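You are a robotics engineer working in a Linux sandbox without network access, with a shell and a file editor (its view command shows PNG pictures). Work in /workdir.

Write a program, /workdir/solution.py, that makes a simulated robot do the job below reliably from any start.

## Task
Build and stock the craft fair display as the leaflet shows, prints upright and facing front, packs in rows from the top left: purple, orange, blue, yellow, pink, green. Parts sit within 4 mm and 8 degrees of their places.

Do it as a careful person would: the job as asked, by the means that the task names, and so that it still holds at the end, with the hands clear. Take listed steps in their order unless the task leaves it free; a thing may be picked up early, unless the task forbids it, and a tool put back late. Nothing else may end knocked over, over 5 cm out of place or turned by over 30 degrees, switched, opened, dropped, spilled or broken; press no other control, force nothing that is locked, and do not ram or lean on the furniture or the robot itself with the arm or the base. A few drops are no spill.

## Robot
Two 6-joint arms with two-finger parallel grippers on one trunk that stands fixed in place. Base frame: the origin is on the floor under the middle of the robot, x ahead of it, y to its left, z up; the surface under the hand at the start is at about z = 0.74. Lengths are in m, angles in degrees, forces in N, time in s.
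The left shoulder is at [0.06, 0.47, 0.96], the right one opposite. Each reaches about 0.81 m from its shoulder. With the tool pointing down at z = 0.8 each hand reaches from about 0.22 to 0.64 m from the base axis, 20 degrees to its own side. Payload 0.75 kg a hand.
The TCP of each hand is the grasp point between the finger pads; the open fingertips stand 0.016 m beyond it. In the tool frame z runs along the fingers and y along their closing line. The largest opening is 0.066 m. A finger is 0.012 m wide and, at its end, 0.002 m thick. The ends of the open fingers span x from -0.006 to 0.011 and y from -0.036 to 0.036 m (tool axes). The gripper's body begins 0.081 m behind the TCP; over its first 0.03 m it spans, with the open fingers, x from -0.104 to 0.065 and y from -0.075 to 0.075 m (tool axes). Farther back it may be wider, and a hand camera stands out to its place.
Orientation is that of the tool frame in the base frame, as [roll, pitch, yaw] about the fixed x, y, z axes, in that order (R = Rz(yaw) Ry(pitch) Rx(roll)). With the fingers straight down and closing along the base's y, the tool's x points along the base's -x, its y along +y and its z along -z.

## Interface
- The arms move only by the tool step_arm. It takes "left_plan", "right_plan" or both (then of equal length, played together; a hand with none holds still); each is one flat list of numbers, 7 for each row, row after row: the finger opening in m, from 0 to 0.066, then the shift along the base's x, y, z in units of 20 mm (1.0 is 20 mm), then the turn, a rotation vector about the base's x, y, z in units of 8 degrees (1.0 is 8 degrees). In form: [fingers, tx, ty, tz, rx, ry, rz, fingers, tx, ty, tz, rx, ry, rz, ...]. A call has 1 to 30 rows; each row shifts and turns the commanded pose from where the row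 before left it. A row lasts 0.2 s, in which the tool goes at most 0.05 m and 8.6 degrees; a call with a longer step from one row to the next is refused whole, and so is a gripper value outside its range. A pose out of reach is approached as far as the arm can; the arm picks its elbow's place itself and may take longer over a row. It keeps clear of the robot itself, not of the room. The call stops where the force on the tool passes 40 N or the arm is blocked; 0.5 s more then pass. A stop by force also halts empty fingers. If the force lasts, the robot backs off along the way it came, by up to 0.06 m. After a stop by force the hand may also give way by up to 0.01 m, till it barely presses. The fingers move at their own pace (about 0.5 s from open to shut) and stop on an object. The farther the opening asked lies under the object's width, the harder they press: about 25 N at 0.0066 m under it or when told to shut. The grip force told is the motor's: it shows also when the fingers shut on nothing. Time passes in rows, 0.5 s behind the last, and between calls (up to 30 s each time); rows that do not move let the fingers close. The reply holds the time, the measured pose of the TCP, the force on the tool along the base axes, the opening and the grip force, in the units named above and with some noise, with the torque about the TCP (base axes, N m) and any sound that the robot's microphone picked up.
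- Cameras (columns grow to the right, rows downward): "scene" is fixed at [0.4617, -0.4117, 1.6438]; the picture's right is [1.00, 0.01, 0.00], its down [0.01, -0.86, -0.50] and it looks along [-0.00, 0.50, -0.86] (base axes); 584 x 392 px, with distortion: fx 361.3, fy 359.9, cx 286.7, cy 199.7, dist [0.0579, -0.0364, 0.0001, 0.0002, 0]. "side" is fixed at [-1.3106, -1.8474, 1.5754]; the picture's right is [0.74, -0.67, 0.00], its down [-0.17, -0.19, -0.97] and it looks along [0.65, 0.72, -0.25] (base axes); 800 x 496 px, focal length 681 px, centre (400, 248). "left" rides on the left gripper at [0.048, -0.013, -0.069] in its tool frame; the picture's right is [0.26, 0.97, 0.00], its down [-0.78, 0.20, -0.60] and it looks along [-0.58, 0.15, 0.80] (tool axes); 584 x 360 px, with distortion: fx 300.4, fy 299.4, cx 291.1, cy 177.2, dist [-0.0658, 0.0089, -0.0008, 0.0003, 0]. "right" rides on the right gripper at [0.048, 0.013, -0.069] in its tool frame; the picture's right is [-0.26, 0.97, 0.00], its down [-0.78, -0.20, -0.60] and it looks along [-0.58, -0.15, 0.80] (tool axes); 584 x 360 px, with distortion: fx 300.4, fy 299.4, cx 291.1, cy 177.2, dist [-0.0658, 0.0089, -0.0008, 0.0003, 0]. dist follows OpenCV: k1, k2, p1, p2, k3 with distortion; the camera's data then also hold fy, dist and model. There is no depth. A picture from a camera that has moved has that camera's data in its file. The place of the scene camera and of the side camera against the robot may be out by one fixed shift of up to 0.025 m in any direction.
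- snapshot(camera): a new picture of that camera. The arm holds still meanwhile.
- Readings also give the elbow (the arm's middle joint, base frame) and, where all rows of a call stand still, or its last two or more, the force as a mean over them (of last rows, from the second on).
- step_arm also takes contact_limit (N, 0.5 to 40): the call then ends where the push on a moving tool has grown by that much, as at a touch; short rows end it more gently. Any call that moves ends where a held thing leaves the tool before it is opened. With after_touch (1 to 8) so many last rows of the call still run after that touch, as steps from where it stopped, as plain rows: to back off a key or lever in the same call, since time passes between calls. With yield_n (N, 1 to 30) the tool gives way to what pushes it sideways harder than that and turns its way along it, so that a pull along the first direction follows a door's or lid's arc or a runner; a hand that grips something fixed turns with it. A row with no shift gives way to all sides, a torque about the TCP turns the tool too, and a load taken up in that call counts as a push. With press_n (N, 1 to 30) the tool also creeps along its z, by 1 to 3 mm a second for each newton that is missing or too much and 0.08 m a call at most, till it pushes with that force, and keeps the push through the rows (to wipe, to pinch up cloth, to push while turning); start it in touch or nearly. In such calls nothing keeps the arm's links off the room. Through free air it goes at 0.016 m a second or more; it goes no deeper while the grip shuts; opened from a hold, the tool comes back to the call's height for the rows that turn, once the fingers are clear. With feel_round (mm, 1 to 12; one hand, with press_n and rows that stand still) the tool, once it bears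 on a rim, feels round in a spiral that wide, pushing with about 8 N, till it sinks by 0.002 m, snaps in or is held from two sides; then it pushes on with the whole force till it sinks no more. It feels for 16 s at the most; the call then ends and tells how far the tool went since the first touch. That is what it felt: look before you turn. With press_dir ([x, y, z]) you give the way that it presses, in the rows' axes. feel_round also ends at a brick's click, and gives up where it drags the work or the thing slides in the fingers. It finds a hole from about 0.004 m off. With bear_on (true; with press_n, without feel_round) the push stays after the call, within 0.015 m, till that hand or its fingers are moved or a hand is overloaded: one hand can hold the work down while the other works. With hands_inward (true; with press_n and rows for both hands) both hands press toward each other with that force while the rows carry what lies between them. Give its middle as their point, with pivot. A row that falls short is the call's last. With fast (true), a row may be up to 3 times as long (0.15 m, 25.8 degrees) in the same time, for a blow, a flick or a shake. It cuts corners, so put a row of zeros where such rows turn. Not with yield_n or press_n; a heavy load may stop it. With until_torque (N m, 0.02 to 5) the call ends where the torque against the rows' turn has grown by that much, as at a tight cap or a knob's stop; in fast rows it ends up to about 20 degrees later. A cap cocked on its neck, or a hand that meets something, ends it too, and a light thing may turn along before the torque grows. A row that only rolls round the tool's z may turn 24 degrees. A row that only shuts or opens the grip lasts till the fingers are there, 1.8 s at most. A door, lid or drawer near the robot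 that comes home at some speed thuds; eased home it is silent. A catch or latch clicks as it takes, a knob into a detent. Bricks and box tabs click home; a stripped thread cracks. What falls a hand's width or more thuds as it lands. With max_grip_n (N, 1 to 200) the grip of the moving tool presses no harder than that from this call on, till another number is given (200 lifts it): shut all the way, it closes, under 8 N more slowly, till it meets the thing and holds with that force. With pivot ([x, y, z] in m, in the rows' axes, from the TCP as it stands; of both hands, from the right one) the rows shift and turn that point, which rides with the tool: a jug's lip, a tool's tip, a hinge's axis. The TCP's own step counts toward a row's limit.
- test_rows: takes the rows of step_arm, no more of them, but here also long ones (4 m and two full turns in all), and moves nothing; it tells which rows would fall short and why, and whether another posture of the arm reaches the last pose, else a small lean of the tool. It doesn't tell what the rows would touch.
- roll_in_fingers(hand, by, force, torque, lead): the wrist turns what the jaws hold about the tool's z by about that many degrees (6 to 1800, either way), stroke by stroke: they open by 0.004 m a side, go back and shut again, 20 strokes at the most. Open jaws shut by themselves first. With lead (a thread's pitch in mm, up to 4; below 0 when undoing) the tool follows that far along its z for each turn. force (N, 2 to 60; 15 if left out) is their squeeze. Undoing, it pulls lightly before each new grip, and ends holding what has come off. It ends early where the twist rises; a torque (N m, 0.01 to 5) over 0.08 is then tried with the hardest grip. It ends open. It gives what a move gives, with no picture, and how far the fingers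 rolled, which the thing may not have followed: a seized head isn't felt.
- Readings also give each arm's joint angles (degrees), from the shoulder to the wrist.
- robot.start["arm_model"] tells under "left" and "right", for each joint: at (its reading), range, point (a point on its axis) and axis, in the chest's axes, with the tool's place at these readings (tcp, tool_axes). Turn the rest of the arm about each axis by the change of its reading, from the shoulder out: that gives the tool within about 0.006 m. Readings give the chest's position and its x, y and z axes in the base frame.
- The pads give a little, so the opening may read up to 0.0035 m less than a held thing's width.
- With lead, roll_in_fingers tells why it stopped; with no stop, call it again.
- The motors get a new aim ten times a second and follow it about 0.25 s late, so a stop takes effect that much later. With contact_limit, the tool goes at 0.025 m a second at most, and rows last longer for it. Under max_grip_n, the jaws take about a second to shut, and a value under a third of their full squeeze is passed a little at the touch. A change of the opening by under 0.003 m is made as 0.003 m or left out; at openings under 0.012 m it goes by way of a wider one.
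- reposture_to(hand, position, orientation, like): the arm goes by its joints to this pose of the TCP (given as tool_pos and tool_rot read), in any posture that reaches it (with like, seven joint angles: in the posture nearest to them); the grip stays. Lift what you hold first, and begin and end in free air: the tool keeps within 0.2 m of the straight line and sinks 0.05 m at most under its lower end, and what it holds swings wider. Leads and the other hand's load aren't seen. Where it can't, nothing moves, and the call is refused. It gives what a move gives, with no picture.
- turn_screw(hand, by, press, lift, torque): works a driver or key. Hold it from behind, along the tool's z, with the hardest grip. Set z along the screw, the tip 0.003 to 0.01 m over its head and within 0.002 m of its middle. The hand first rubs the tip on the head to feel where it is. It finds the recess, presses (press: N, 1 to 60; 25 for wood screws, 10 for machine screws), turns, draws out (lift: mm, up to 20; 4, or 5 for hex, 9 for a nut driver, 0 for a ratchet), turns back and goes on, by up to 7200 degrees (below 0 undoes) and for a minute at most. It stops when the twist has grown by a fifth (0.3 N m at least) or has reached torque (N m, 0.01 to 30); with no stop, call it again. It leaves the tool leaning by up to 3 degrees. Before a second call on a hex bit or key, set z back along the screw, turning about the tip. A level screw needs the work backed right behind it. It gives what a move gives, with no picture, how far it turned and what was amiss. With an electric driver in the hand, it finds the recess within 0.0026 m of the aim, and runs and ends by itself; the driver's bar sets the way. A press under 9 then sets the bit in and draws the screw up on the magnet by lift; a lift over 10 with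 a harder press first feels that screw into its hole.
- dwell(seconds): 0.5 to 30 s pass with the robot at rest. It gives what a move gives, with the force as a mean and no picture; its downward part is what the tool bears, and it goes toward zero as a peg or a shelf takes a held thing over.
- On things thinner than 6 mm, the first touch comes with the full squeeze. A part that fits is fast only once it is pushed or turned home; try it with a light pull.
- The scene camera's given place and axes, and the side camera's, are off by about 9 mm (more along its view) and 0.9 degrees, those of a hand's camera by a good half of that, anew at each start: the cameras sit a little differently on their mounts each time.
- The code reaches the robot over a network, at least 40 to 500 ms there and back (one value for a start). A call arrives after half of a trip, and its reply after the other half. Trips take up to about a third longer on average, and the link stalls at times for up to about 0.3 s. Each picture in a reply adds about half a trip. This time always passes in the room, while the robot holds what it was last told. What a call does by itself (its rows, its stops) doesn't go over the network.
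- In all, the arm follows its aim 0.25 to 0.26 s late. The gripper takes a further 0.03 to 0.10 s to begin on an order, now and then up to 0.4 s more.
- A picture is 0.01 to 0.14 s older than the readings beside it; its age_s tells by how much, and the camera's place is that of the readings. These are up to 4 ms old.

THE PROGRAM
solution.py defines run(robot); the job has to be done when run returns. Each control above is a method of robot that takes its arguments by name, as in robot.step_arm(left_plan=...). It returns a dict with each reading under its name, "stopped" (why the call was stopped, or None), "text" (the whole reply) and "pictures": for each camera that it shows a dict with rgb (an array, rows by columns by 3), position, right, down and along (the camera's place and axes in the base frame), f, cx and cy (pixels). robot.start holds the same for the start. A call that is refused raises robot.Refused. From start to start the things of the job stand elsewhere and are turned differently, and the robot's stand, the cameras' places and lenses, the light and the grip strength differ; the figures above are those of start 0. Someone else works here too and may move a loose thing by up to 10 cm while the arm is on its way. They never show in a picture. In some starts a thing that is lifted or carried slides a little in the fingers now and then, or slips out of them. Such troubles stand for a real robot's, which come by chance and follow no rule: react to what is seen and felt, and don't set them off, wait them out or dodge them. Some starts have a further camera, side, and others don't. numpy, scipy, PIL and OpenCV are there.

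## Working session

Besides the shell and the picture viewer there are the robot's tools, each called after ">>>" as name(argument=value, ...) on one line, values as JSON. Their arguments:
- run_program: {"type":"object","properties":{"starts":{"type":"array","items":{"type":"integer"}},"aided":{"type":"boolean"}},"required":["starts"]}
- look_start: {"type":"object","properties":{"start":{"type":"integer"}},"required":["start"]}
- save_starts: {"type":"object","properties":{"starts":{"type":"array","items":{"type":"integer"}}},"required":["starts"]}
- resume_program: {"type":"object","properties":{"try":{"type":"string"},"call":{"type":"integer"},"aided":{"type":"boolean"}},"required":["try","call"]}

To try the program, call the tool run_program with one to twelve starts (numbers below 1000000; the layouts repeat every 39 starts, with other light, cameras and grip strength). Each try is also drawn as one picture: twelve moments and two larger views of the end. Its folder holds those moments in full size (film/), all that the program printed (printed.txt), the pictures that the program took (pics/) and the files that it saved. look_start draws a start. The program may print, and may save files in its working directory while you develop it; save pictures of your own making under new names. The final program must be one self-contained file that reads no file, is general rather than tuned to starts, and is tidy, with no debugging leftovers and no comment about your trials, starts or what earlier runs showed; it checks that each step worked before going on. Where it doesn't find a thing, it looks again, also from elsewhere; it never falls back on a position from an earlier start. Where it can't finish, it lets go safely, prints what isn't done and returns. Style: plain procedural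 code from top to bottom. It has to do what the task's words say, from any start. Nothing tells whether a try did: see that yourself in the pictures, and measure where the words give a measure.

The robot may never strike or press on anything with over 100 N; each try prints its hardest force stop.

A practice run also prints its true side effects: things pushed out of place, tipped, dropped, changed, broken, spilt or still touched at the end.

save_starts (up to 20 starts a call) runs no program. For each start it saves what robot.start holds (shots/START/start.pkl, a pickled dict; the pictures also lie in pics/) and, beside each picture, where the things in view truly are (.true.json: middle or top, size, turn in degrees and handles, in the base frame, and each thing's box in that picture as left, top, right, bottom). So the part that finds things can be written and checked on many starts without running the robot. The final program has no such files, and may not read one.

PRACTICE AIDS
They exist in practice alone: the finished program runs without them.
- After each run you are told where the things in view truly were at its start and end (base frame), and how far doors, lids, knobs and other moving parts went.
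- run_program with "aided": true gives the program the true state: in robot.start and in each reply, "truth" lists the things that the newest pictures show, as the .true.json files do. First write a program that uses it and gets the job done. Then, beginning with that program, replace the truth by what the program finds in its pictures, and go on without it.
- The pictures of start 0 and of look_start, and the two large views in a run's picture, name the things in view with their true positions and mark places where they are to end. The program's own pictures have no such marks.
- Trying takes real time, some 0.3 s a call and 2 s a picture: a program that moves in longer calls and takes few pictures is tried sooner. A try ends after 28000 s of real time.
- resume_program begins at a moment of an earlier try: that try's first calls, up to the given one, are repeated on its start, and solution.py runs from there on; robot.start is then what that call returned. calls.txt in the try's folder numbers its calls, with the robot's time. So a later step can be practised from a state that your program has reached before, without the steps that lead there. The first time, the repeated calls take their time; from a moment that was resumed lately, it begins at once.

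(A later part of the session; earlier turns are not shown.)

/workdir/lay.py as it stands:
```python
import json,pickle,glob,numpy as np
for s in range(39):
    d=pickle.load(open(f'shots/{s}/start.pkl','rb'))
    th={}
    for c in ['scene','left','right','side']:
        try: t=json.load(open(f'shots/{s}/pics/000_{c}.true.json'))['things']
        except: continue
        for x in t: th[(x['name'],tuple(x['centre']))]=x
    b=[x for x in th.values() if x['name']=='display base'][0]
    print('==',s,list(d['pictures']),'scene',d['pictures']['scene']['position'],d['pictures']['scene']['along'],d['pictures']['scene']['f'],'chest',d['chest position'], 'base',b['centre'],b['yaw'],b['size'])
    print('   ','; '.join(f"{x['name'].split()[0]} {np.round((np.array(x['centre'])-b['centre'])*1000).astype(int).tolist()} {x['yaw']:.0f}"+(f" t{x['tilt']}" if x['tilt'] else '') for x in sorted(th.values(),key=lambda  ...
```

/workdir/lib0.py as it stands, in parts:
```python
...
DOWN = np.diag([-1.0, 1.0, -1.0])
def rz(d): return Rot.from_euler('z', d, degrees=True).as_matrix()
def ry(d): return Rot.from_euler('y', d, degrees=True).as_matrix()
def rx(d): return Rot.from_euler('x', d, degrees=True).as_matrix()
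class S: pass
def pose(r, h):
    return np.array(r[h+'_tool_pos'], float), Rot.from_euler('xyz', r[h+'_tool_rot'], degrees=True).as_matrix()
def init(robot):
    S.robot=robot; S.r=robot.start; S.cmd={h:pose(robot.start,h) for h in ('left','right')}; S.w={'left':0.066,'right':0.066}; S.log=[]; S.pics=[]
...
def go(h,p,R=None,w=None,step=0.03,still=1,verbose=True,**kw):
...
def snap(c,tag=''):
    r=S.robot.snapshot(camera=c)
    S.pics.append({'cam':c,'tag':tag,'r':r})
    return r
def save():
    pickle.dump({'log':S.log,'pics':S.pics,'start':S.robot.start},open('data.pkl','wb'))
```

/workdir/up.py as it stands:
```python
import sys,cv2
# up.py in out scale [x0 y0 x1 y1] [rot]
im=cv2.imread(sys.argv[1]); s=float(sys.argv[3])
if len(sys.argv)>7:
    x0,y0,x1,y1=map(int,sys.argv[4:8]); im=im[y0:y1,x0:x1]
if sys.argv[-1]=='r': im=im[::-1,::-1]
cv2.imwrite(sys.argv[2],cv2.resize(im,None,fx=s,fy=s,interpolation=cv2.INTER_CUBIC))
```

View /workdir/runs/004_start0/film.png

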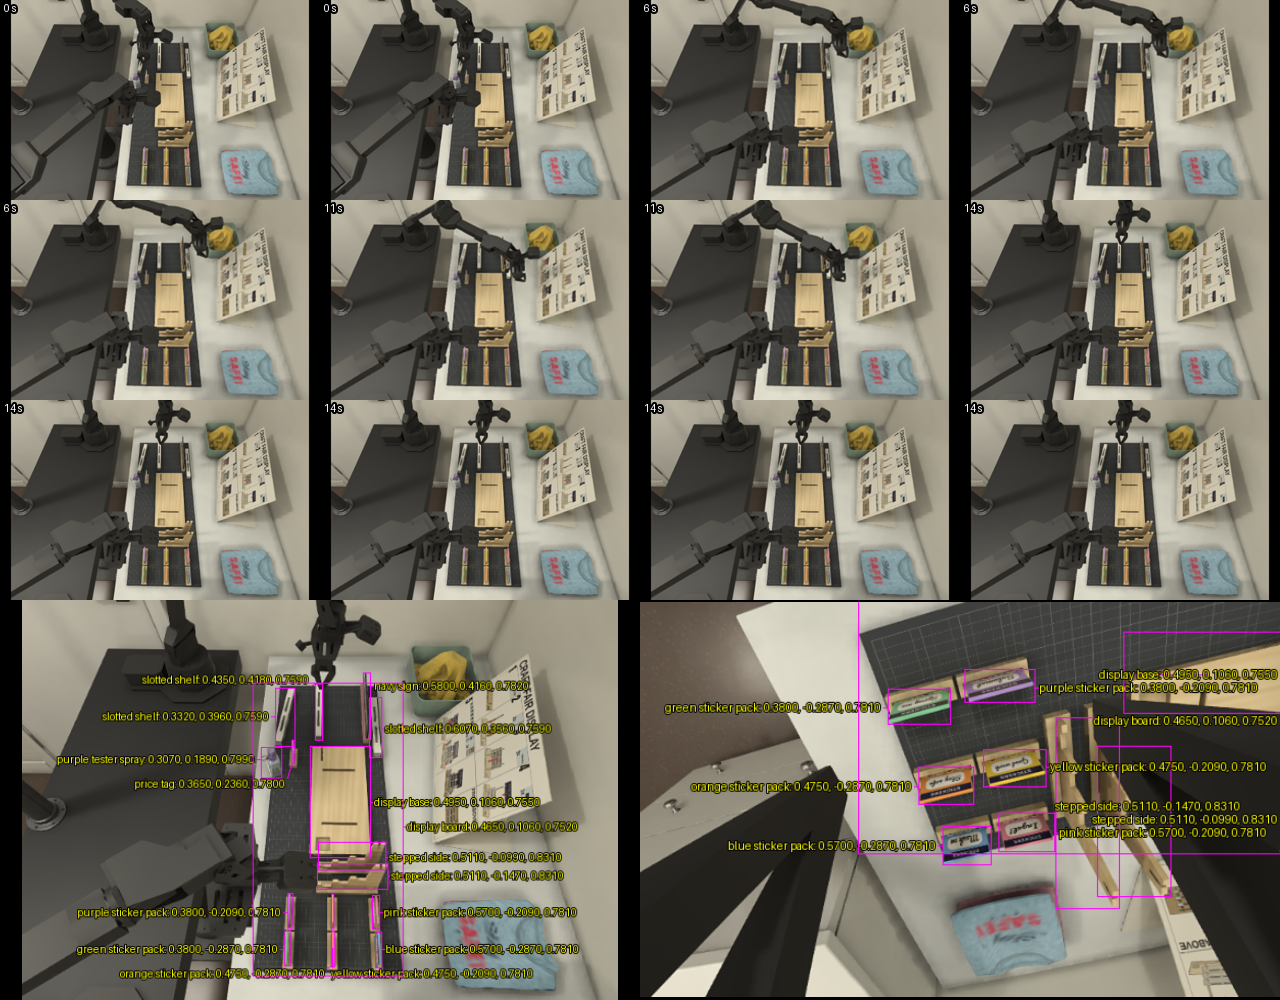

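```bash
cd /workdir; for i in 003 006 008 010 013; do f=runs/004_start0/pics/${i}_left.png; python3 up.py $f v/l$i.png 2.5 r; done
```

```text
(no output)
```

View /workdir/v/l006.png

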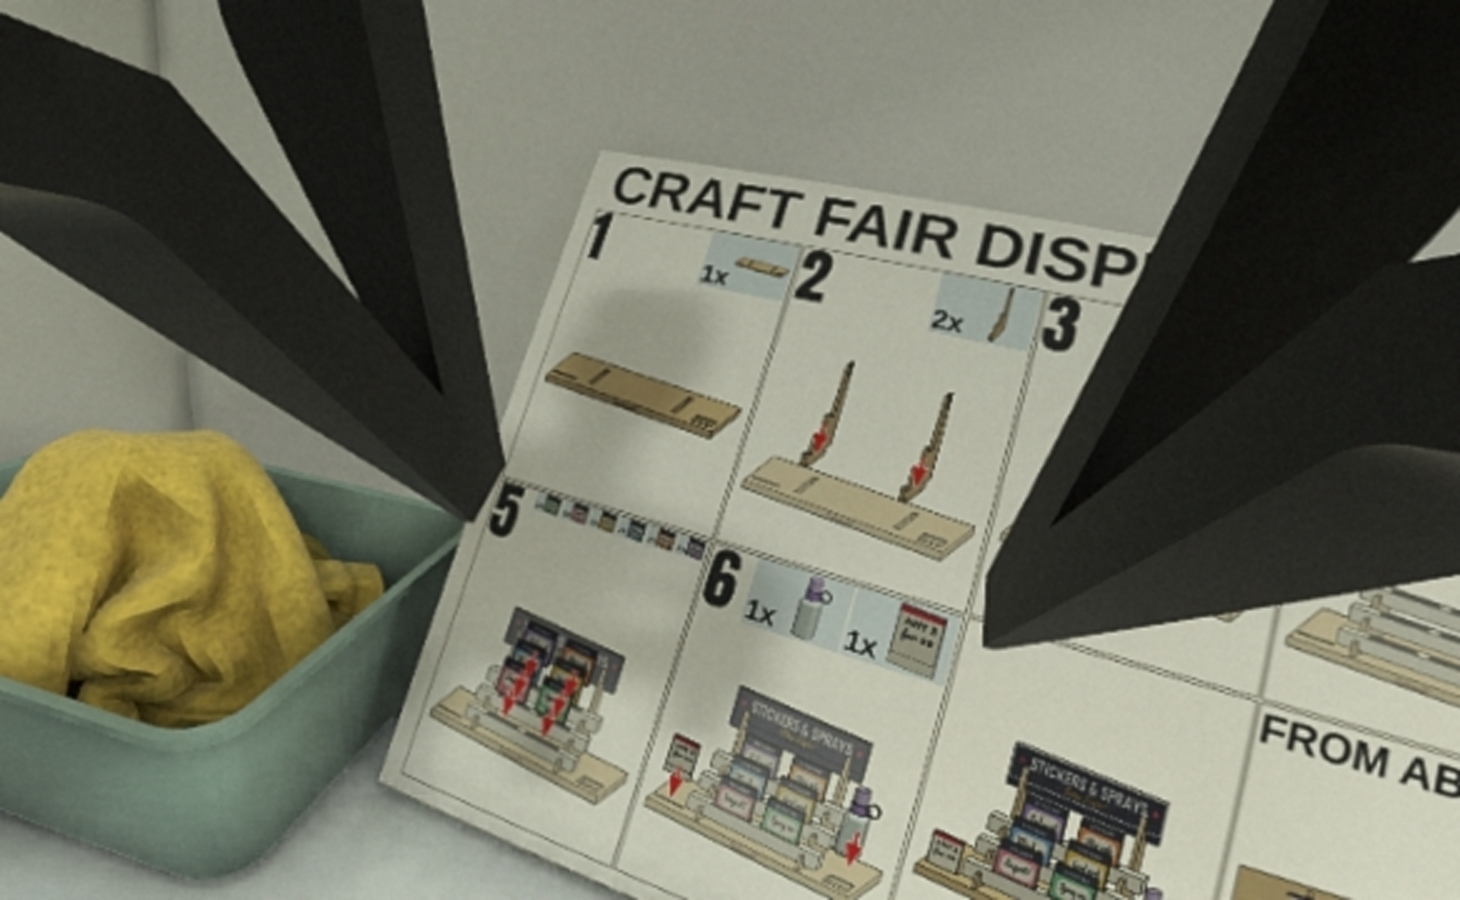

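View /workdir/v/l013.png

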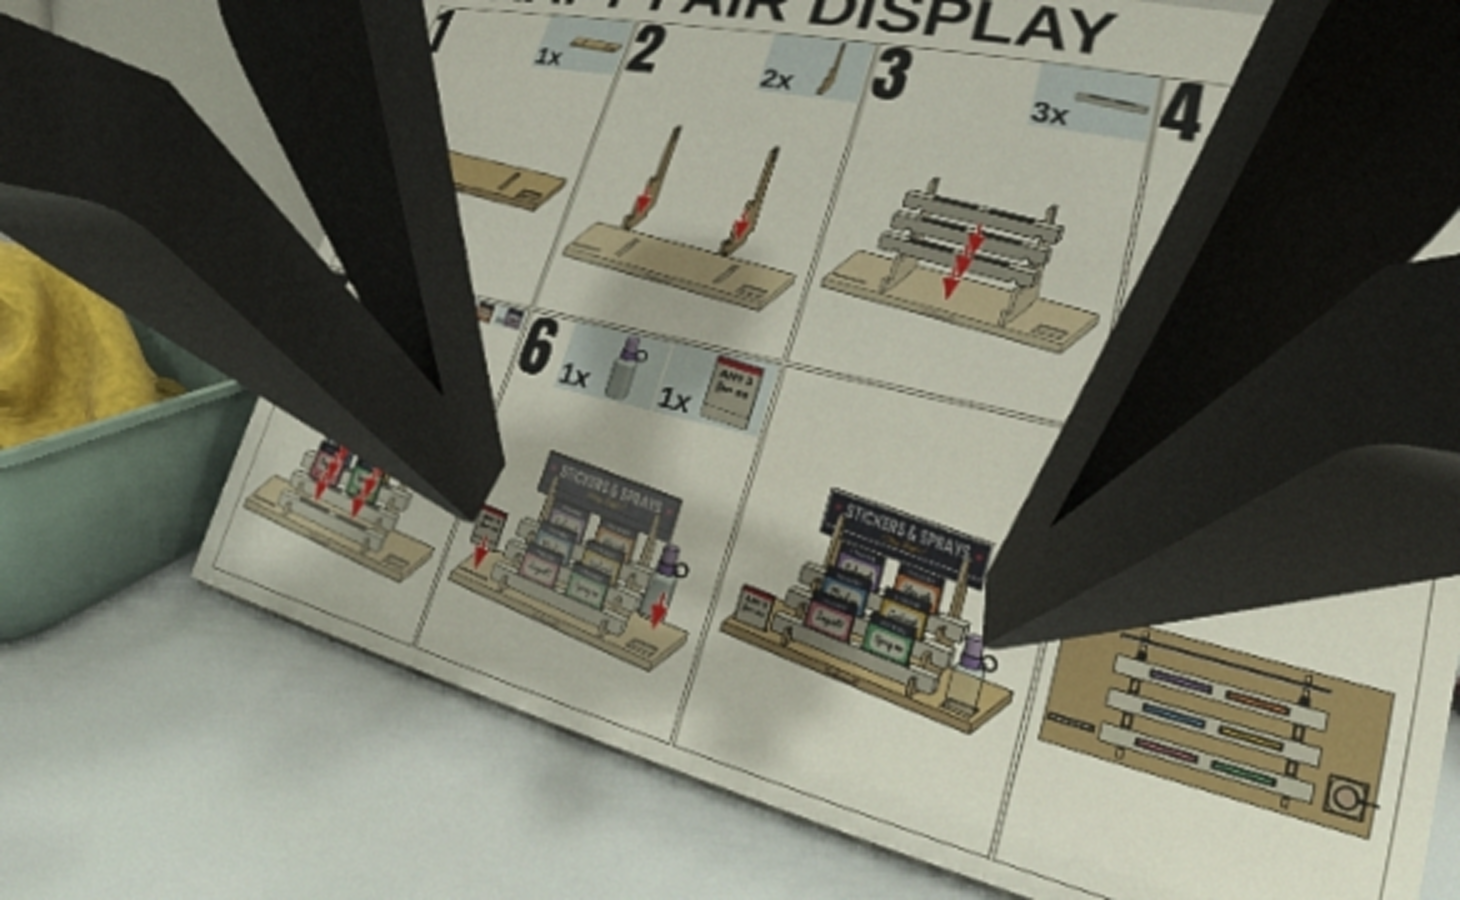

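```bash
cd /workdir
python3 - <<'E'
import pickle,numpy as np
np.set_printoptions(precision=4,suppress=True,linewidth=200)
from scipy.spatial.transform import Rotation as Rot
for s in [0,1,5]:
  d=pickle.load(open(f'shots/{s}/start.pkl','rb'))
  for h in ['left','right']:
    m=d['arm_model'][h]
    P=np.array(m['point']);A=np.array(m['axis']);q=np.array(m['at']);tcp=np.array(m['tcp']);T=np.array(m['tool_axes'])
    # bring to zero config
    pts=np.vstack([P,tcp]);ax=A.copy();Tm=T.T.copy()
    for i in range(6,-1,-1):
        if i==2: continue
        R=Rot.from_rotvec(-np.radians(q[i])*ax[i]/np.linalg.norm(ax[i])).as_matrix()
        pts[i+1:]=(pts[i+1:]-pts[i])@R.T+pts[i]; ax[i+1:]=ax[i+1:]@R.T; Tm=R@Tm
    print(s,h);print(np.c_[pts[:7],ax].tolist().__repr__()[:0]);print(np.c_[pts[:7],ax]);print(pts[7],Tm.T.round(3).tolist())
E
```

```text
0 left

[[ 0.06    0.47   -0.048   0.      0.     -1.    ]
 [ 0.06    0.47    0.      0.0001  1.      0.    ]
 [ 0.06    0.47    0.      0.      0.      0.    ]
 [ 0.1196  0.47    0.3     0.0001  1.     -0.    ]
 [ 0.1196  0.47    0.5     0.0001  0.     -1.    ]
 [ 0.1196  0.47    0.5999 -0.      1.     -0.    ]
 [ 0.1195  0.47    0.7047 -0.      0.     -1.    ]]
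[0.1194 0.47   0.7997] [[1.0, -0.001, 0.001], [0.001, 1.0, 0.0], [-0.001, -0.0, 1.0]]
0 right

[[ 0.06   -0.47   -0.0481  0.      0.      1.    ]
 [ 0.06   -0.47    0.      0.0001  1.      0.    ]
 [ 0.06   -0.47    0.      0.      0.      0.    ]
 [ 0.1196 -0.47    0.3     0.0001  1.     -0.    ]
 [ 0.1195 -0.47    0.4999 -0.      0.0001  1.    ]
 [ 0.1196 -0.47    0.5999  0.0002  1.     -0.    ]
 [ 0.1196 -0.47    0.7046 -0.0001  0.      1.    ]]
[ 0.1194 -0.4699  0.7996] [[1.0, 0.001, 0.001], [-0.001, 1.0, 0.0], [-0.001, 0.0, 1.0]]
1 left

[[ 0.06    0.47   -0.048   0.      0.     -1.    ]
 [ 0.06    0.47    0.     -0.      1.      0.    ]
 [ 0.06    0.47    0.      0.      0.      0.    ]
 [ 0.1196  0.4701  0.3    -0.      1.      0.    ]
 [ 0.1195  0.47    0.4999 -0.0001 -0.     -1.    ]
 [ 0.1195  0.47    0.5999  0.0001  1.      0.    ]
 [ 0.1195  0.4701  0.7047 -0.0002 -0.     -1.0001]]
[0.1195 0.47   0.7997] [[1.0, -0.001, 0.001], [0.001, 1.0, -0.0], [-0.001, 0.0, 1.0]]
1 right

[[ 0.06   -0.47   -0.0481  0.      0.      1.    ]
 [ 0.06   -0.47    0.     -0.0001  1.      0.    ]
 [ 0.06   -0.47    0.      0.      0.      0.    ]
 [ 0.1196 -0.47    0.3    -0.0001  1.     -0.    ]
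 [ 0.1196 -0.47    0.5001 -0.     -0.0001  0.9999]
 [ 0.1196 -0.47    0.6    -0.0002  1.      0.0001]
 [ 0.1196 -0.4701  0.7047 -0.0001 -0.0001  1.    ]]
[ 0.1195 -0.47    0.7998] [[1.0, 0.001, 0.001], [-0.001, 1.0, 0.0], [-0.001, -0.0, 1.0]]
5 left

[[ 0.06    0.47   -0.048   0.      0.     -1.    ]
 [ 0.06    0.47    0.      0.0001  1.0001  0.    ]
 [ 0.06    0.47    0.      0.      0.      0.    ]
 [ 0.1196  0.47    0.3     0.0001  1.0001 -0.    ]
 [ 0.1195  0.47    0.4999  0.      0.0001 -1.    ]
 [ 0.1195  0.4699  0.6     0.0001  1.     -0.    ]
 [ 0.1195  0.47    0.7048  0.0002 -0.     -1.    ]]
[0.1195 0.47   0.7997] [[1.0, -0.001, 0.001], [0.001, 1.0, -0.0], [-0.001, 0.0, 1.0]]
5 right

[[ 0.06   -0.47   -0.0481  0.      0.      1.    ]
 [ 0.06   -0.47    0.      0.0001  1.      0.    ]
 [ 0.06   -0.47    0.      0.      0.      0.    ]
 [ 0.1196 -0.47    0.3     0.0001  1.      0.    ]
 [ 0.1196 -0.47    0.5     0.      0.0001  1.    ]
 [ 0.1196 -0.47    0.6     0.0001  1.     -0.    ]
 [ 0.1195 -0.47    0.7047  0.      0.0001  1.    ]]
[ 0.1195 -0.47    0.7997] [[1.0, 0.001, 0.001], [-0.001, 1.0, -0.0], [-0.001, 0.0, 1.0]]
```

```bash
cd /workdir; cat > kin0.py <<'E'
SH={'left':np.array([0.06,0.47,0.96]),'right':np.array([0.06,-0.47,0.96])}
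SG={'left':-1.0,'right':1.0}
LO=np.array([-175,-104,2,-175,-105,-175.]); HI=np.array([175,70,178,175,126,175.])
def fk(h,q):
    s=SG[h]; R=rz(s*q[0])@ry(q[1]); e=SH[h]+R@[0.0595,0,0.3]; R=R@ry(q[2]); w=e+R@[0,0,0.3]
    R=R@rz(s*q[3])@ry(q[4])@rz(s*q[5])
    return w+R[:,2]*0.1998,R,e,w
def ik(h,p,R,flip=False):
    s=SG[h]; w=np.array(p)-R[:,2]*0.1998-SH[h]
    a=np.degrees(np.arctan2(w[1],w[0])); r=np.hypot(w[0],w[1]); d=np.linalg.norm(w); L=np.hypot(.0595,.3); o=np.degrees(np.arctan2(.0595,.3))
    c=(d*d-L*L-.09)/(2*L*.3)
    if abs(c)>1: return None
    b=np.degrees(np.arccos(c))
    q2=np.degrees(np.arctan2(r,w[2]))-np.degrees(np.arctan2(.3*np.sin(np.radians(b)),L+.3*c))-o; q3=b+o
    M=(rz(a)@ry(q2+q3)).T@R
    q5=np.degrees(np.arccos(np.clip(M[2,2],-1,1))); q4=np.degrees(np.arctan2(M[1,2],M[0,2])); q6=np.degrees(np.arctan2(M[2,1],-M[2,0]))
    if flip: q5=-q5; q4=(q4+360)%360-180; q6=(q6+360)%360-180
    q=np.array([s*a,q2,q3,s*q4,q5,s*q6])
    return q if (q>LO).all() and (q<HI).all() else None
def qof(r,h): return np.delete(np.array(r[h+'_joint angles'],float),2)
def cam_in_tool(h):
    s=SG[h]; al=np.array([-.048,-.013*s,.069]); al=np.array([-0.577,-0.155*s,0.802]); al/=np.linalg.norm(al)
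    ri=np.array([-0.259*s,0.966,0]); ri-=al*(ri@al); ri/=np.linalg.norm(ri)
    return np.array([.048,.013*s,-.069]),np.c_[ri,np.cross(al,ri),al]
def view(h,target,dist,az,el,zmin=0.0):
    al=np.array([np.cos(np.radians(el))*np.cos(np.radians(az)),np.cos(np.radians(el))*np.sin(np.radians(az)),-np.sin(np.radians(el))])
    tc,Rc=cam_in_tool(h); C=np.array(target)-al*dist; best=None
    x=np.cross(al,[0.3,0.1,1.]); x/=np.linalg.norm(x)
    for roll in range(0,360,10):
        Rw=np.c_[x,np.cross(al,x),al]@rz(roll); R=Rw@Rc.T; p=C-R@tc; q=ik(h,p,R)
        if q is None or q[2]<30 or q[4]<20 or q[4]>115 or abs(q[3])>110 or abs(q[5])>160 or q[1]>65: continue
        pts=np.array([[x_,y_,z_] for x_ in(-.104,.065) for y_ in(-.075,.075) for z_ in(-.081,-.12)]+[[0,.036,.016],[0,-.036,.016]])@R.T+p
        if pts[:,2].min()<zmin: continue
        c=abs(q[3])*.5+abs(q[5]-q[0])*.5+abs(q[4]-70)*.3
        if best is None or c<best[0]: best=(c,q)
    return None if best is None else best[1]
def goq(h,q,w=None,still=2):
    if w is None: w=S.w[h]
    q0=qof(S.r,h); p0,R0=pose(S.r,h); rows=[]
    n=int(np.ceil(np.abs(q-q0).max()/3.5))+1
    for i in range(1,n+1):
        p,R,_,_=fk(h,q0+(q-q0)*i/n); rv=Rot.from_matrix(R@R0.T).as_rotvec(degrees=True); k=int(max(np.linalg.norm(rv)//8.3,np.linalg.norm(p-p0)//.048))+1
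        rows+=[[w,*((p-p0)/.02/k),*(rv/8/k)]]*k; p0,R0=p,R
    rows+=[[w,0,0,0,0,0,0]]*still
    while rows:
        r=S.robot.step_arm(**{h+'_plan':[float(x) for row in rows[:30] for x in row]}); rows=rows[30:]
        if r['stopped']: break
    S.r=r; S.cmd[h]=(p,R); S.w[h]=w; pm,Rm=pose(r,h)
    S.log.append({k:v for k,v in r.items() if k!='pictures'}|{'cmd':S.cmd[h],'hand':h})
    print(h,'goq',q.round(0),'err',((pm-p)*1000).round(1),(qof(r,h)-q).round(1),r['stopped'] or '')
    return r
E
cat > e2.py <<'E'
def st(h,d,n=1,still=2,rot=(0,0,0)):
    p0,R0=pose(S.r,h)
    r=S.robot.step_arm(**{h+'_plan':[float(x) for x in [0.066,*(np.array(d)/20/n),*(np.array(rot)/8/n)]*n+[0.066,0,0,0,0,0,0]*still]}); S.r=r
    p,R=pose(r,h); print(d,rot,'moved',((p-p0)*1000).round(1),Rot.from_matrix(R@R0.T).as_rotvec(degrees=True).round(1),'F',r[h+'_ft_force'],r['clock'])
def run(robot):
    init(robot)
    h='left'
    go(h,[0.50,0.20,0.90],rx(-20)@DOWN,still=2)
    for i in range(3): st(h,(0,0,0))
    for d in [(1,0,0),(-1,0,0),(0,1,0),(0,-1,0),(0,0,1),(0,0,-1)]:
        for i in range(7): st(h,d)
    for d in [(5,0,0),(-5,0,0),(0,5,0),(0,-5,0),(0,0,5),(0,0,-5)]:
        for i in range(2): st(h,d)
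    for d in [(0,0,-30),(0,0,30),(30,0,0),(-30,0,0)]:
        st(h,d,3); st(h,(0,0,0))
    for d in [(1,0,0),(-1,0,0),(0,0,1),(0,0,-1)]:
        for i in range(3): st(h,(0,0,0),rot=d)
    r=robot.test_rows(left_plan=[0.066,10,0,0,0,0,0]); print(r)
    r=robot.dwell(seconds=2); print(r['text'])
E
cat lib0.py kin0.py e2.py > solution.py
```

```text
(no output)
```

>>> run_program(starts=[0])

```text
start 0: the program ran to its end; ended at 97 s after 80 calls; force stops 0; side effects: none; picture: runs/005_start0/film.png
truly, at the start (base frame, m): stepped side middle [0.511, -0.099, 0.831], turned -90.0 degrees; stepped side middle [0.511, -0.147, 0.831], turned -90.0 degrees; slotted shelf middle [0.332, 0.396, 0.759], turned -97.0 degrees; slotted shelf middle [0.435, 0.418, 0.759], turned -90.0 degrees; slotted shelf middle [0.607, 0.356, 0.759], turned 90.0 degrees; navy sign middle [0.58, 0.416, 0.782], turned -90.0 degrees; pink sticker pack middle [0.57, -0.209, 0.781], turned -90.0 degrees; green sticker pack middle [0.38, -0.287, 0.781], turned -90.0 degrees; blue sticker pack middle [0.57, -0.287, 0.781], turned -90.0 degrees; yellow sticker pack middle [0.475, -0.209, 0.781], turned -90.0 degrees; purple sticker pack middle [0.38, -0.209, 0.781], turned -90.0 degrees; orange sticker pack middle [0.475, -0.287, 0.781], turned -90.0 degrees; price tag middle [0.365, 0.236, 0.78], turned -90.0 degrees; purple tester spray middle [0.307, 0.189, 0.799], turned -157.0 degrees; display base middle [0.495, 0.106, 0.755], turned -90.0 degrees; display board middle [0.465, 0.106, 0.752], turned -90.0 degrees
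truly, at the end (base frame, m): stepped side middle [0.511, -0.099, 0.831], turned -90.0 degrees; stepped side middle [0.511, -0.147, 0.831], turned -90.0 degrees; slotted shelf middle [0.332, 0.396, 0.759], turned -97.0 degrees; slotted shelf middle [0.435, 0.418, 0.759], turned -90.0 degrees; slotted shelf middle [0.607, 0.356, 0.759], turned 90.0 degrees; navy sign middle [0.58, 0.416, 0.782], turned -90.0 degrees; pink sticker pack middle [0.57, -0.209, 0.781], turned -90.0 degrees; green sticker pack middle [0.38, -0.287, 0.781], turned -90.0 degrees; blue sticker pack middle [0.57, -0.287, 0.781], turned -90.0 degrees; yellow sticker pack middle [0.475, -0.209, 0.781], turned -90.0 degrees; purple sticker pack middle [0.38, -0.209, 0.781], turned -90.0 degrees; orange sticker pack middle [0.475, -0.287, 0.781], turned -90.0 degrees; price tag middle [0.365, 0.236, 0.78], turned -90.0 degrees; purple tester spray middle [0.307, 0.189, 0.799], turned -157.0 degrees; display base middle [0.495, 0.106, 0.755], turned -90.0 degrees; display board middle [0.465, 0.106, 0.752], turned -90.0 degrees
.  -0.1  0. ] F [1.2, 0.0, -4.5] 74.8
(30, 0, 0) (0, 0, 0) moved [30.9 -1.9 13.3] [-0.7 -1.4 -0.2] F [-8.2, 3.3, -0.7] 76.3
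(0, 0, 0) (0, 0, 0) moved [0.1 0.  0.1] [0. 0. 0.] F [-7.4, 3.1, -0.2] 77.5
(-30, 0, 0) (0, 0, 0) moved [-29.8   0.8 -10.3] [0.8 1.2 0.1] F [9.0, -3.0, -2.1] 79.1
(0, 0, 0) (0, 0, 0) moved [-0.1  0.   0.2] [-0.1 -0.   0. ] F [8.6, -3.6, -1.4] 80.3
(0, 0, 0) (1, 0, 0) moved [-1.7  0.4 -0.9] [ 1.1  0.  -0. ] F [-0.2, -1.0, -4.3] 81.4
(0, 0, 0) (1, 0, 0) moved [0.7 0.6 2.4] [ 0.9 -0.2  0.1] F [-1.7, 1.6, -2.9] 82.6
(0, 0, 0) (1, 0, 0) moved [-0.2  0.5  0.3] [ 1.1 -0.2  0.1] F [-2.0, 2.2, -3.4] 83.8
(0, 0, 0) (-1, 0, 0) moved [ 0.5 -2.8  1.3] [-1.2 -0.1 -0.3] F [7.2, -3.3, -0.5] 85.0
(0, 0, 0) (-1, 0, 0) moved [1.  1.2 0.2] [-1.   0.2  0.1] F [6.6, -2.9, 0.0] 86.1
(0, 0, 0) (-1, 0, 0) moved [-1.2 -0.8 -3. ] [-0.8  0.1 -0.1] F [8.3, -4.3, -1.3] 87.3
(0, 0, 0) (0, 0, 1) moved [-0.1  0.2 -0.7] [-0.   0.   0.7] F [9.1, -3.9, -1.1] 88.5
(0, 0, 0) (0, 0, 1) moved [0.2 0.5 0.1] [-0.   0.1  1.3] F [9.1, -2.8, -1.4] 89.7
(0, 0, 0) (0, 0, 1) moved [ 0.4  0.4 -0.2] [-0.   0.1  0.9] F [8.6, -4.3, -2.2] 90.8
(0, 0, 0) (0, 0, -1) moved [0.  0.1 0.2] [ 0.  -0.2 -0.5] F [6.0, -2.6, -2.7] 92.0
(0, 0, 0) (0, 0, -1) moved [-0.9  0.   0.1] [ 0.1 -0.1 -0.8] F [2.5, -0.9, -2.6] 93.2
(0, 0, 0) (0, 0, -1) moved [-1.1  0.1  1.8] [ 0.  -0.  -1.2] F [-2.2, 0.8, -3.4] 94.4
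{'stopped': None, 'text': 'left hand would fall short: row 1 (row 1: the arm is stretched; short by 0.08 m and 0.0 degrees; no clear posture reaches the last pose from here)', 'left hand would fall short': 'row 1 (row 1: the arm is stretched; short by 0.08 m and 0.0 degrees; no clear posture reaches the last pose from here)', 'pictures': {}}
clock: 97.0
left_tool_pos: [0.4956, 0.2012, 0.8909]
left_tool_rot: [-160.5, -0.9, -179.5]
left_ft_force: [0.7, 0.4, -1.9]
left_mean force: [-0.76, 0.13, -2.55]
left_moment: [-0.02, -0.09, 0.03]
left_width: 0.0661
left_grasp_force: 0.0
left_joint angles: [24.8, 30.4, 0.0, 81.0, 20.4, 62.4, 16.8]
left_elbow: [0.2449, 0.3849, 1.1889]
right_tool_pos: [0.3331, -0.1157, 1.0177]
right_tool_rot: [-179.4, -0.7, -179.8]
right_ft_force: [0.0, -0.3, 0.6]
right_mean force: [-0.04, -0.03, -0.04]
right_moment: [-0.01, 0.02, -0.03]
right_width: 0.0661
right_grasp_force: 0.0
right_joint angles: [52.3, 18.3, 0.0, 73.4, 0.2, 89.3, 52.0]
right_elbow: [0.152, -0.351, 1.2259]
chest position: [-0.0001, -0.0002, 0.9599]
chest axes: [[1.0, 0.0, 0.0], [0.0, 1.0, 0.0], [0.0, 0.0, 1.0]]
```

```bash
cd /workdir; head -62 runs/005_start0/printed.txt | sed 's/(0, 0, 0) moved//'
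```

```text
left go [0.5 0.2 0.9] err mm [-3.4  1.3 -0.6] deg [-0.1  0.3  0.2] F [-5.1, 1.3, 0.8] w 0.0661 q [24.6, 29.6, 0.0, 80.8, 20.7, 62.8, 16.3] stop None [] t 2.2
(0, 0, 0)  [ 0.1  0.  -0.3] [0. 0. 0.] F [-5.9, 3.6, 0.9] 3.4
(0, 0, 0)  [ 0.2 -0.1  0. ] [0. 0. 0.] F [-5.3, 3.5, 1.1] 4.5
(0, 0, 0)  [0.2 0.  0. ] [0. 0. 0.] F [-4.3, 2.0, 0.8] 5.7
(1, 0, 0)  [ 0.2 -0.1  0.1] [0. 0. 0.] F [-4.8, 2.2, 1.1] 6.9
(1, 0, 0)  [ 1.5 -0.6 -0.5] [-0.1 -0.1  0. ] F [-6.6, 2.7, -0.4] 8.1
(1, 0, 0)  [ 1.1 -0.4  0.6] [ 0.  -0.1  0. ] F [-6.7, 2.7, -0.6] 9.3
(1, 0, 0)  [ 0.7 -0.2  0. ] [-0.1 -0.   0. ] F [-7.2, 3.6, 0.2] 10.4
(1, 0, 0)  [ 0.7 -0.2  0.3] [0. 0. 0.] F [-7.0, 2.0, -0.1] 11.6
(1, 0, 0)  [1.2 0.6 0.1] [ 0.  -0.   0.1] F [-8.1, 4.2, 0.2] 12.8
(1, 0, 0)  [ 1.2 -0.1  0.6] [-0.   0.  -0.1] F [-6.4, 1.9, -0.5] 14.0
(-1, 0, 0)  [ 0.1  0.  -0.1] [0. 0. 0.] F [-5.5, 2.3, 0.2] 15.1
(-1, 0, 0)  [0.1 0.  0. ] [0. 0. 0.] F [-2.1, 0.9, 1.0] 16.3
(-1, 0, 0)  [-0.1  0.  -0.2] [0. 0. 0.] F [-0.2, -0.6, 1.7] 17.5
(-1, 0, 0)  [-1.5  0.5 -2. ] [0.1 0.3 0.1] F [4.4, -2.0, 1.2] 18.7
(-1, 0, 0)  [-1.6  1.  -2.2] [ 0.2  0.2 -0. ] F [5.2, -2.4, 0.6] 19.9
(-1, 0, 0)  [-1.3  0.7 -2.4] [0.1 0.3 0.1] F [6.4, -1.5, -0.3] 21.0
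(-1, 0, 0)  [-0.1  0.1  0. ] [0. 0. 0.] F [5.6, -3.6, 0.1] 22.2
(0, 1, 0)  [-0.4  0.  -0.5] [0. 0. 0.] F [5.8, -3.1, -0.5] 23.4
(0, 1, 0)  [-0.1  0.   0. ] [0. 0. 0.] F [6.4, -2.2, -0.6] 24.6
(0, 1, 0)  [-0.1  0.   0.1] [-0.  -0.  -0.1] F [5.0, -2.4, 0.1] 25.7
(0, 1, 0)  [-0.4  0.7 -0.3] [ 0.  -0.  -0.1] F [7.0, -3.2, 0.3] 26.9
(0, 1, 0)  [-0.8  1.1 -1. ] [ 0.1  0.2 -0. ] F [7.4, -3.2, -1.1] 28.1
(0, 1, 0)  [-0.6  1.6 -1.7] [ 0.1  0.1 -0.1] F [7.3, -3.3, -1.0] 29.3
(0, 1, 0)  [0.5 1.3 0. ] [-0.  -0.   0.1] F [6.5, -3.0, -1.5] 30.4
(0, -1, 0)  [0.  0.  0.2] [0. 0. 0.] F [5.4, -2.4, -1.1] 31.6
(0, -1, 0)  [0.1 0.  0.3] [-0.1 -0.   0. ] F [2.9, -1.6, -2.1] 32.8
(0, -1, 0)  [-0.3 -0.3  0.3] [ 0.  -0.1 -0. ] F [2.0, -0.2, -1.5] 34.0
(0, -1, 0)  [-0.7 -1.5  0.2] [ 0.  -0.  -0.1] F [2.6, -0.5, -2.4] 35.1
(0, -1, 0)  [-0.3 -1.1  0.4] [-0.   0.1  0.1] F [-0.5, 0.7, -2.3] 36.3
(0, -1, 0)  [-0.9 -1.4 -0.1] [ 0.  -0.  -0.1] F [0.0, 0.4, -1.3] 37.5
(0, -1, 0)  [ 0.2 -0.1  0.3] [ 0.  -0.1  0.1] F [-1.7, 0.1, -0.7] 38.7
(0, 0, 1)  [ 1.  -0.5  1.2] [-0.1 -0.1  0. ] F [-2.8, 1.9, -2.7] 39.8
(0, 0, 1)  [ 0.3 -0.1  0.7] [-0.1 -0.1  0. ] F [-1.1, 0.9, -1.9] 41.0
(0, 0, 1)  [-0.2  0.   0.4] [ 0.1  0.1 -0. ] F [-2.1, 0.5, -3.3] 42.2
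(0, 0, 1)  [-0.1  0.1  0.2] [0.  0.  0.1] F [-0.1, 0.4, -2.8] 43.4
(0, 0, 1)  [-0.1 -0.2  0.8] [-0.   0.1  0. ] F [-0.6, 0.6, -2.3] 44.5
(0, 0, 1)  [ 0.5 -0.1  1.8] [-0.  -0.  -0.1] F [-1.8, 1.1, -1.9] 45.7
(0, 0, 1)  [ 0.2 -0.1  0.3] [ 0.  -0.1  0. ] F [-0.1, 0.0, -3.0] 46.9
(0, 0, -1)  [ 0.  -0.4  0.4] [-0.1 -0.   0. ] F [-0.2, -0.7, -1.8] 48.1
(0, 0, -1)  [0.1 0.  0.3] [0. 0. 0.] F [-0.7, 0.4, -0.5] 49.2
(0, 0, -1)  [ 0.2 -0.1  0.1] [ 0.  -0.1 -0. ] F [3.8, -0.8, -0.5] 50.4
(0, 0, -1)  [0.4 0.  0. ] [ 0.  -0.1  0.1] F [2.8, -0.6, -1.0] 51.6
(0, 0, -1)  [ 0.2 -0.1  0. ] [ 0.  -0.1  0. ] F [1.5, 0.0, -0.5] 52.8
(0, 0, -1)  [ 0.3 -0.1  0. ] [-0.1 -0.1  0. ] F [3.3, -0.9, -0.3] 54.0
(0, 0, -1)  [ 0.2 -0.1 -0.3] [ 0.  -0.1  0.1] F [4.3, -1.7, 0.4] 55.1
(5, 0, 0)  [ 2.7 -0.9  2.1] [-0.2 -0.3 -0.1] F [-7.4, 3.1, 0.3] 56.3
(5, 0, 0)  [ 5.3 -0.4  0. ] [-0.1 -0.   0. ] F [-6.8, 2.2, -0.5] 57.5
(-5, 0, 0)  [-2.7  1.2 -3.7] [0.3 0.5 0.1] F [5.2, -1.4, 1.0] 58.7
(-5, 0, 0)  [-6.   0.9 -7.3] [ 0.4  0.7 -0. ] F [9.5, -3.9, -1.9] 59.8
(0, 5, 0)  [-0.3  2.7  0.4] [ 0.  -0.1 -0.2] F [8.0, -3.1, -0.6] 61.0
(0, 5, 0)  [0.3 5.7 0. ] [-0.   0.1  0. ] F [8.2, -3.8, -1.4] 62.2
(0, -5, 0)  [-0.9 -2.  -0.1] [-0.  -0.  -0.1] F [1.6, -0.5, -2.8] 63.4
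(0, -5, 0)  [-0.3 -5.6  3.1] [-0.2 -0.3  0. ] F [-2.9, 0.8, -1.3] 64.5
(0, 0, 5)  [ 0.1 -0.6  1.8] [-0.   0.1  0.2] F [-0.8, 0.5, -3.2] 65.7
(0, 0, 5)  [-0.6  0.2  2.2] [ 0.2  0.4 -0.1] F [0.9, -0.5, -3.3] 66.9
(0, 0, -5)  [ 1.1 -0.4  0.3] [-0.1 -0.4  0.1] F [4.8, -2.0, -1.1] 68.1
(0, 0, -5)  [ 1.8 -0.2  0. ] [-0.2 -0.6  0.1] F [5.5, -1.6, -0.1] 69.2
(0, 0, -30)  [  0.7  -0.3 -22.6] [-0.3 -0.8 -0.1] F [0.8, -1.1, 2.9] 70.8
(0, 0, 0)  [-0.1  0.  -0.3] [-0.   0.1 -0. ] F [0.9, -0.3, 2.3] 72.0
(0, 0, 30)  [-3.2  0.8 11.8] [ 0.6  1.7 -0. ] F [0.6, -0.4, -4.0] 73.6
(0, 0, 0)  [ 0.2 -0.3  0.5] [ 0.  -0.1  0. ] F [1.2, 0.0, -4.5] 74.8
```

```bash
cd /workdir; cat > e3.py <<'E'
VIEWS={'left':[
 ('base',(0.49,0.19,0.762),0.22,-20,65,0.80),('base',(0.49,0.19,0.762),0.16,-60,45,0.79),('base',(0.47,0.2,0.762),0.15,0,80,0.80),('base',(0.49,0.12,0.762),0.33,-30,70,0.82),
 ('tagslot',(0.44,0.245,0.762),0.13,-80,60,0.785),('tagslot',(0.44,0.245,0.762),0.13,0,85,0.785),
 ('side',(0.511,-0.099,0.83),0.24,-90,15,0.79),('side',(0.511,-0.099,0.83),0.22,-75,25,0.79),('side',(0.56,-0.099,0.88),0.16,-70,15,0.79),('side',(0.48,-0.099,0.80),0.16,-80,30,0.79),
 ('shelf',(0.435,0.418,0.765),0.19,0,80,0.80),('shelf',(0.435,0.418,0.765),0.2,0,35,0.79),('shelf',(0.435,0.34,0.76),0.14,10,40,0.79),('shelf',(0.435,0.418,0.765),0.2,-70,55,0.80),
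 ('sign',(0.58,0.416,0.78),0.22,0,25,0.79),('sign',(0.58,0.416,0.78),0.22,-10,60,0.82),('sign',(0.58,0.33,0.78),0.16,10,45,0.80),
 ('tag',(0.365,0.236,0.78),0.16,-20,70,0.83),('tag',(0.365,0.236,0.78),0.17,-40,40,0.80),
 ('spray',(0.307,0.189,0.80),0.17,-70,25,0.79),('spray',(0.307,0.189,0.80),0.19,-70,85,0.86),('spray',(0.307,0.189,0.80),0.19,-120,40,0.80),('spray',(0.307,0.189,0.80),0.19,-160,45,0.80)],
 'right':[
 ('base',(0.47,0.0,0.762),0.17,30,55,0.80),('base',(0.45,-0.03,0.762),0.14,0,80,0.80),('base',(0.47,0.05,0.762),0.3,30,60,0.85),
 ('side',(0.511,-0.147,0.83),0.24,90,30,0.83),('side',(0.511,-0.147,0.83),0.22,50,30,0.83),('side',(0.511,-0.12,0.80),0.22,0,40,0.80),('side',(0.511,-0.12,0.80),0.27,0,80,0.92),
 ('pack',(0.38,-0.25,0.78),0.16,0,40,0.79),('pack',(0.475,-0.25,0.78),0.25,0,75,0.83),('pack',(0.38,-0.25,0.78),0.16,0,88,0.83),('pack',(0.475,-0.25,0.78),0.22,70,45,0.82)]}
def run(robot):
    init(robot)
    home={'left':np.array([0,-30,100,0,90,0.]),'right':np.array([0,-30,100,0,90,0.])}
    goq('right',home['right'])
    for h in VIEWS:
        for tag,t,d,az,el,zmin in VIEWS[h]:
            q=view(h,t,d,az,el,zmin)
            if q is None: print('no view',tag,t,az,el); continue
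            up=np.array([0,22,0,0,0,0])
            goq(h,q-up,still=0); goq(h,q); snap(h,tag); goq(h,q-up,still=0)
        goq(h,home[h])
    save()
E
cat lib0.py kin0.py e3.py > solution.py; python3 - <<'E'
exec(open('/workdir/solution.py').read())
for h in VIEWS:
    for tag,t,d,az,el,zmin in VIEWS[h]:
        q=view(h,t,d,az,el,zmin); print(h,tag,az,el,None if q is None else (q.round(0),fk(h,q)[0]))
E
```

```text
left base -20 65 (array([26., 28., 88., 23., 70., 14.]), array([0.4352, 0.2092, 0.8838]))
left base -60 45 (array([ 23.,  34.,  91.,  20.,  57., -46.]), array([0.4627, 0.2365, 0.8141]))
left base 0 80 (array([25., 46., 69., 22., 83., 25.]), array([0.4575, 0.1996, 0.8257]))
left base -30 70 (array([29., 24., 74., 29., 87., 30.]), array([0.4162, 0.1614, 0.9919]))
left tagslot -80 60 None
left tagslot 0 85 (array([21., 43., 80., 24., 81., 21.]), array([0.4348, 0.2445, 0.8067]))
left side -90 15 (array([ 30.,  59.,  40.,  45.,  79., -67.]), array([0.5105, 0.051 , 0.8689]))
left side -75 25 (array([ 35.,  53.,  49.,  42.,  72., -39.]), array([0.4785, 0.0194, 0.886 ]))
left side -70 15 (array([ 40.,  58.,  34.,  27.,  58., -48.]), array([ 0.535 , -0.0307,  0.8981]))
left side -80 30 (array([ 45.,  62.,  33.,  20.,  69., -47.]), array([ 0.4685, -0.0344,  0.8363]))
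left shelf 0 80 (array([ 1., 26., 97., 13., 82.,  2.]), array([0.4155, 0.4176, 0.8681]))
left shelf 0 35 (array([ 16.,  -2., 146., -22.,  20.,  17.]), array([0.3401, 0.4182, 0.8298]))
left shelf 10 40 None
left shelf -70 55 (array([-21.,  36.,  96.,  37.,  94., -23.]), array([0.4113, 0.4793, 0.8594]))
left sign 0 25 (array([ 15.,  12., 128., -51.,  20.,  37.]), array([0.4571, 0.4164, 0.8359]))
left sign -10 60 (array([-2., 28., 84., 18., 75., -6.]), array([0.5124, 0.4273, 0.8963]))
left sign 10 45 (array([19., 31., 90., -3., 50., 18.]), array([0.5269, 0.3207, 0.8321]))
left tag -20 70 (array([ 34.,  21., 105.,  10.,  69.,   2.]), array([0.3397, 0.2451, 0.85  ]))
left tag -40 40 (array([ 38.,   3., 136.,  -3.,  27., -17.]), array([0.3146, 0.2785, 0.8336]))
left spray -70 25 (array([  8.,  25., 134.,  69.,  70., -77.]), array([0.2794, 0.2611, 0.8356]))
left spray -70 85 (array([ 30.,  16., 108.,  37.,  75.,  30.]), array([0.3027, 0.1969, 0.9046]))
left spray -120 40 (array([ 19.,  42.,  86.,  35., 106., -43.]), array([0.346 , 0.2592, 0.8675]))
left spray -160 45 (array([ 15.,  30., 106.,  60.,  77.,  83.]), array([0.377 , 0.2131, 0.8744]))
right base 30 55 (array([46., 51., 55., 14., 70., 16.]), array([ 0.4267, -0.0245,  0.8309]))
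right base 0 80 None
right base 30 60 (array([47., 33., 68., 28., 66., 40.]), array([ 0.3758, -0.0032,  0.9477]))
right side 90 30 (array([  4.,  58.,  51.,  58., 114., -22.]), array([ 0.5097, -0.2812,  0.9076]))
right side 50 30 (array([ 31.,  10., 114.,   3.,  32., -43.]), array([ 0.4357, -0.2373,  0.8964]))
right side 0 40 (array([47., 23., 94., -6., 47., 46.]), array([ 0.4068, -0.1198,  0.8857]))
right side 0 80 (array([ 30.,  46.,  37.,  29., 101.,  55.]), array([ 0.4778, -0.1193,  0.982 ]))
right pack 0 40 (array([ 42.,   7., 133.,  -8.,  24.,  44.]), array([ 0.3217, -0.2498,  0.8272]))
right pack 0 75 (array([22., 26., 80., 18., 89., 23.]), array([ 0.4311, -0.2496,  0.939 ]))
right pack 0 88 (array([22., 31., 93., 25., 82., 21.]), array([ 0.3761, -0.2496,  0.8549]))
right pack 70 45 (array([ -3.,  35.,  95.,  49.,  88., -27.]), array([ 0.4411, -0.3392,  0.8755]))
```

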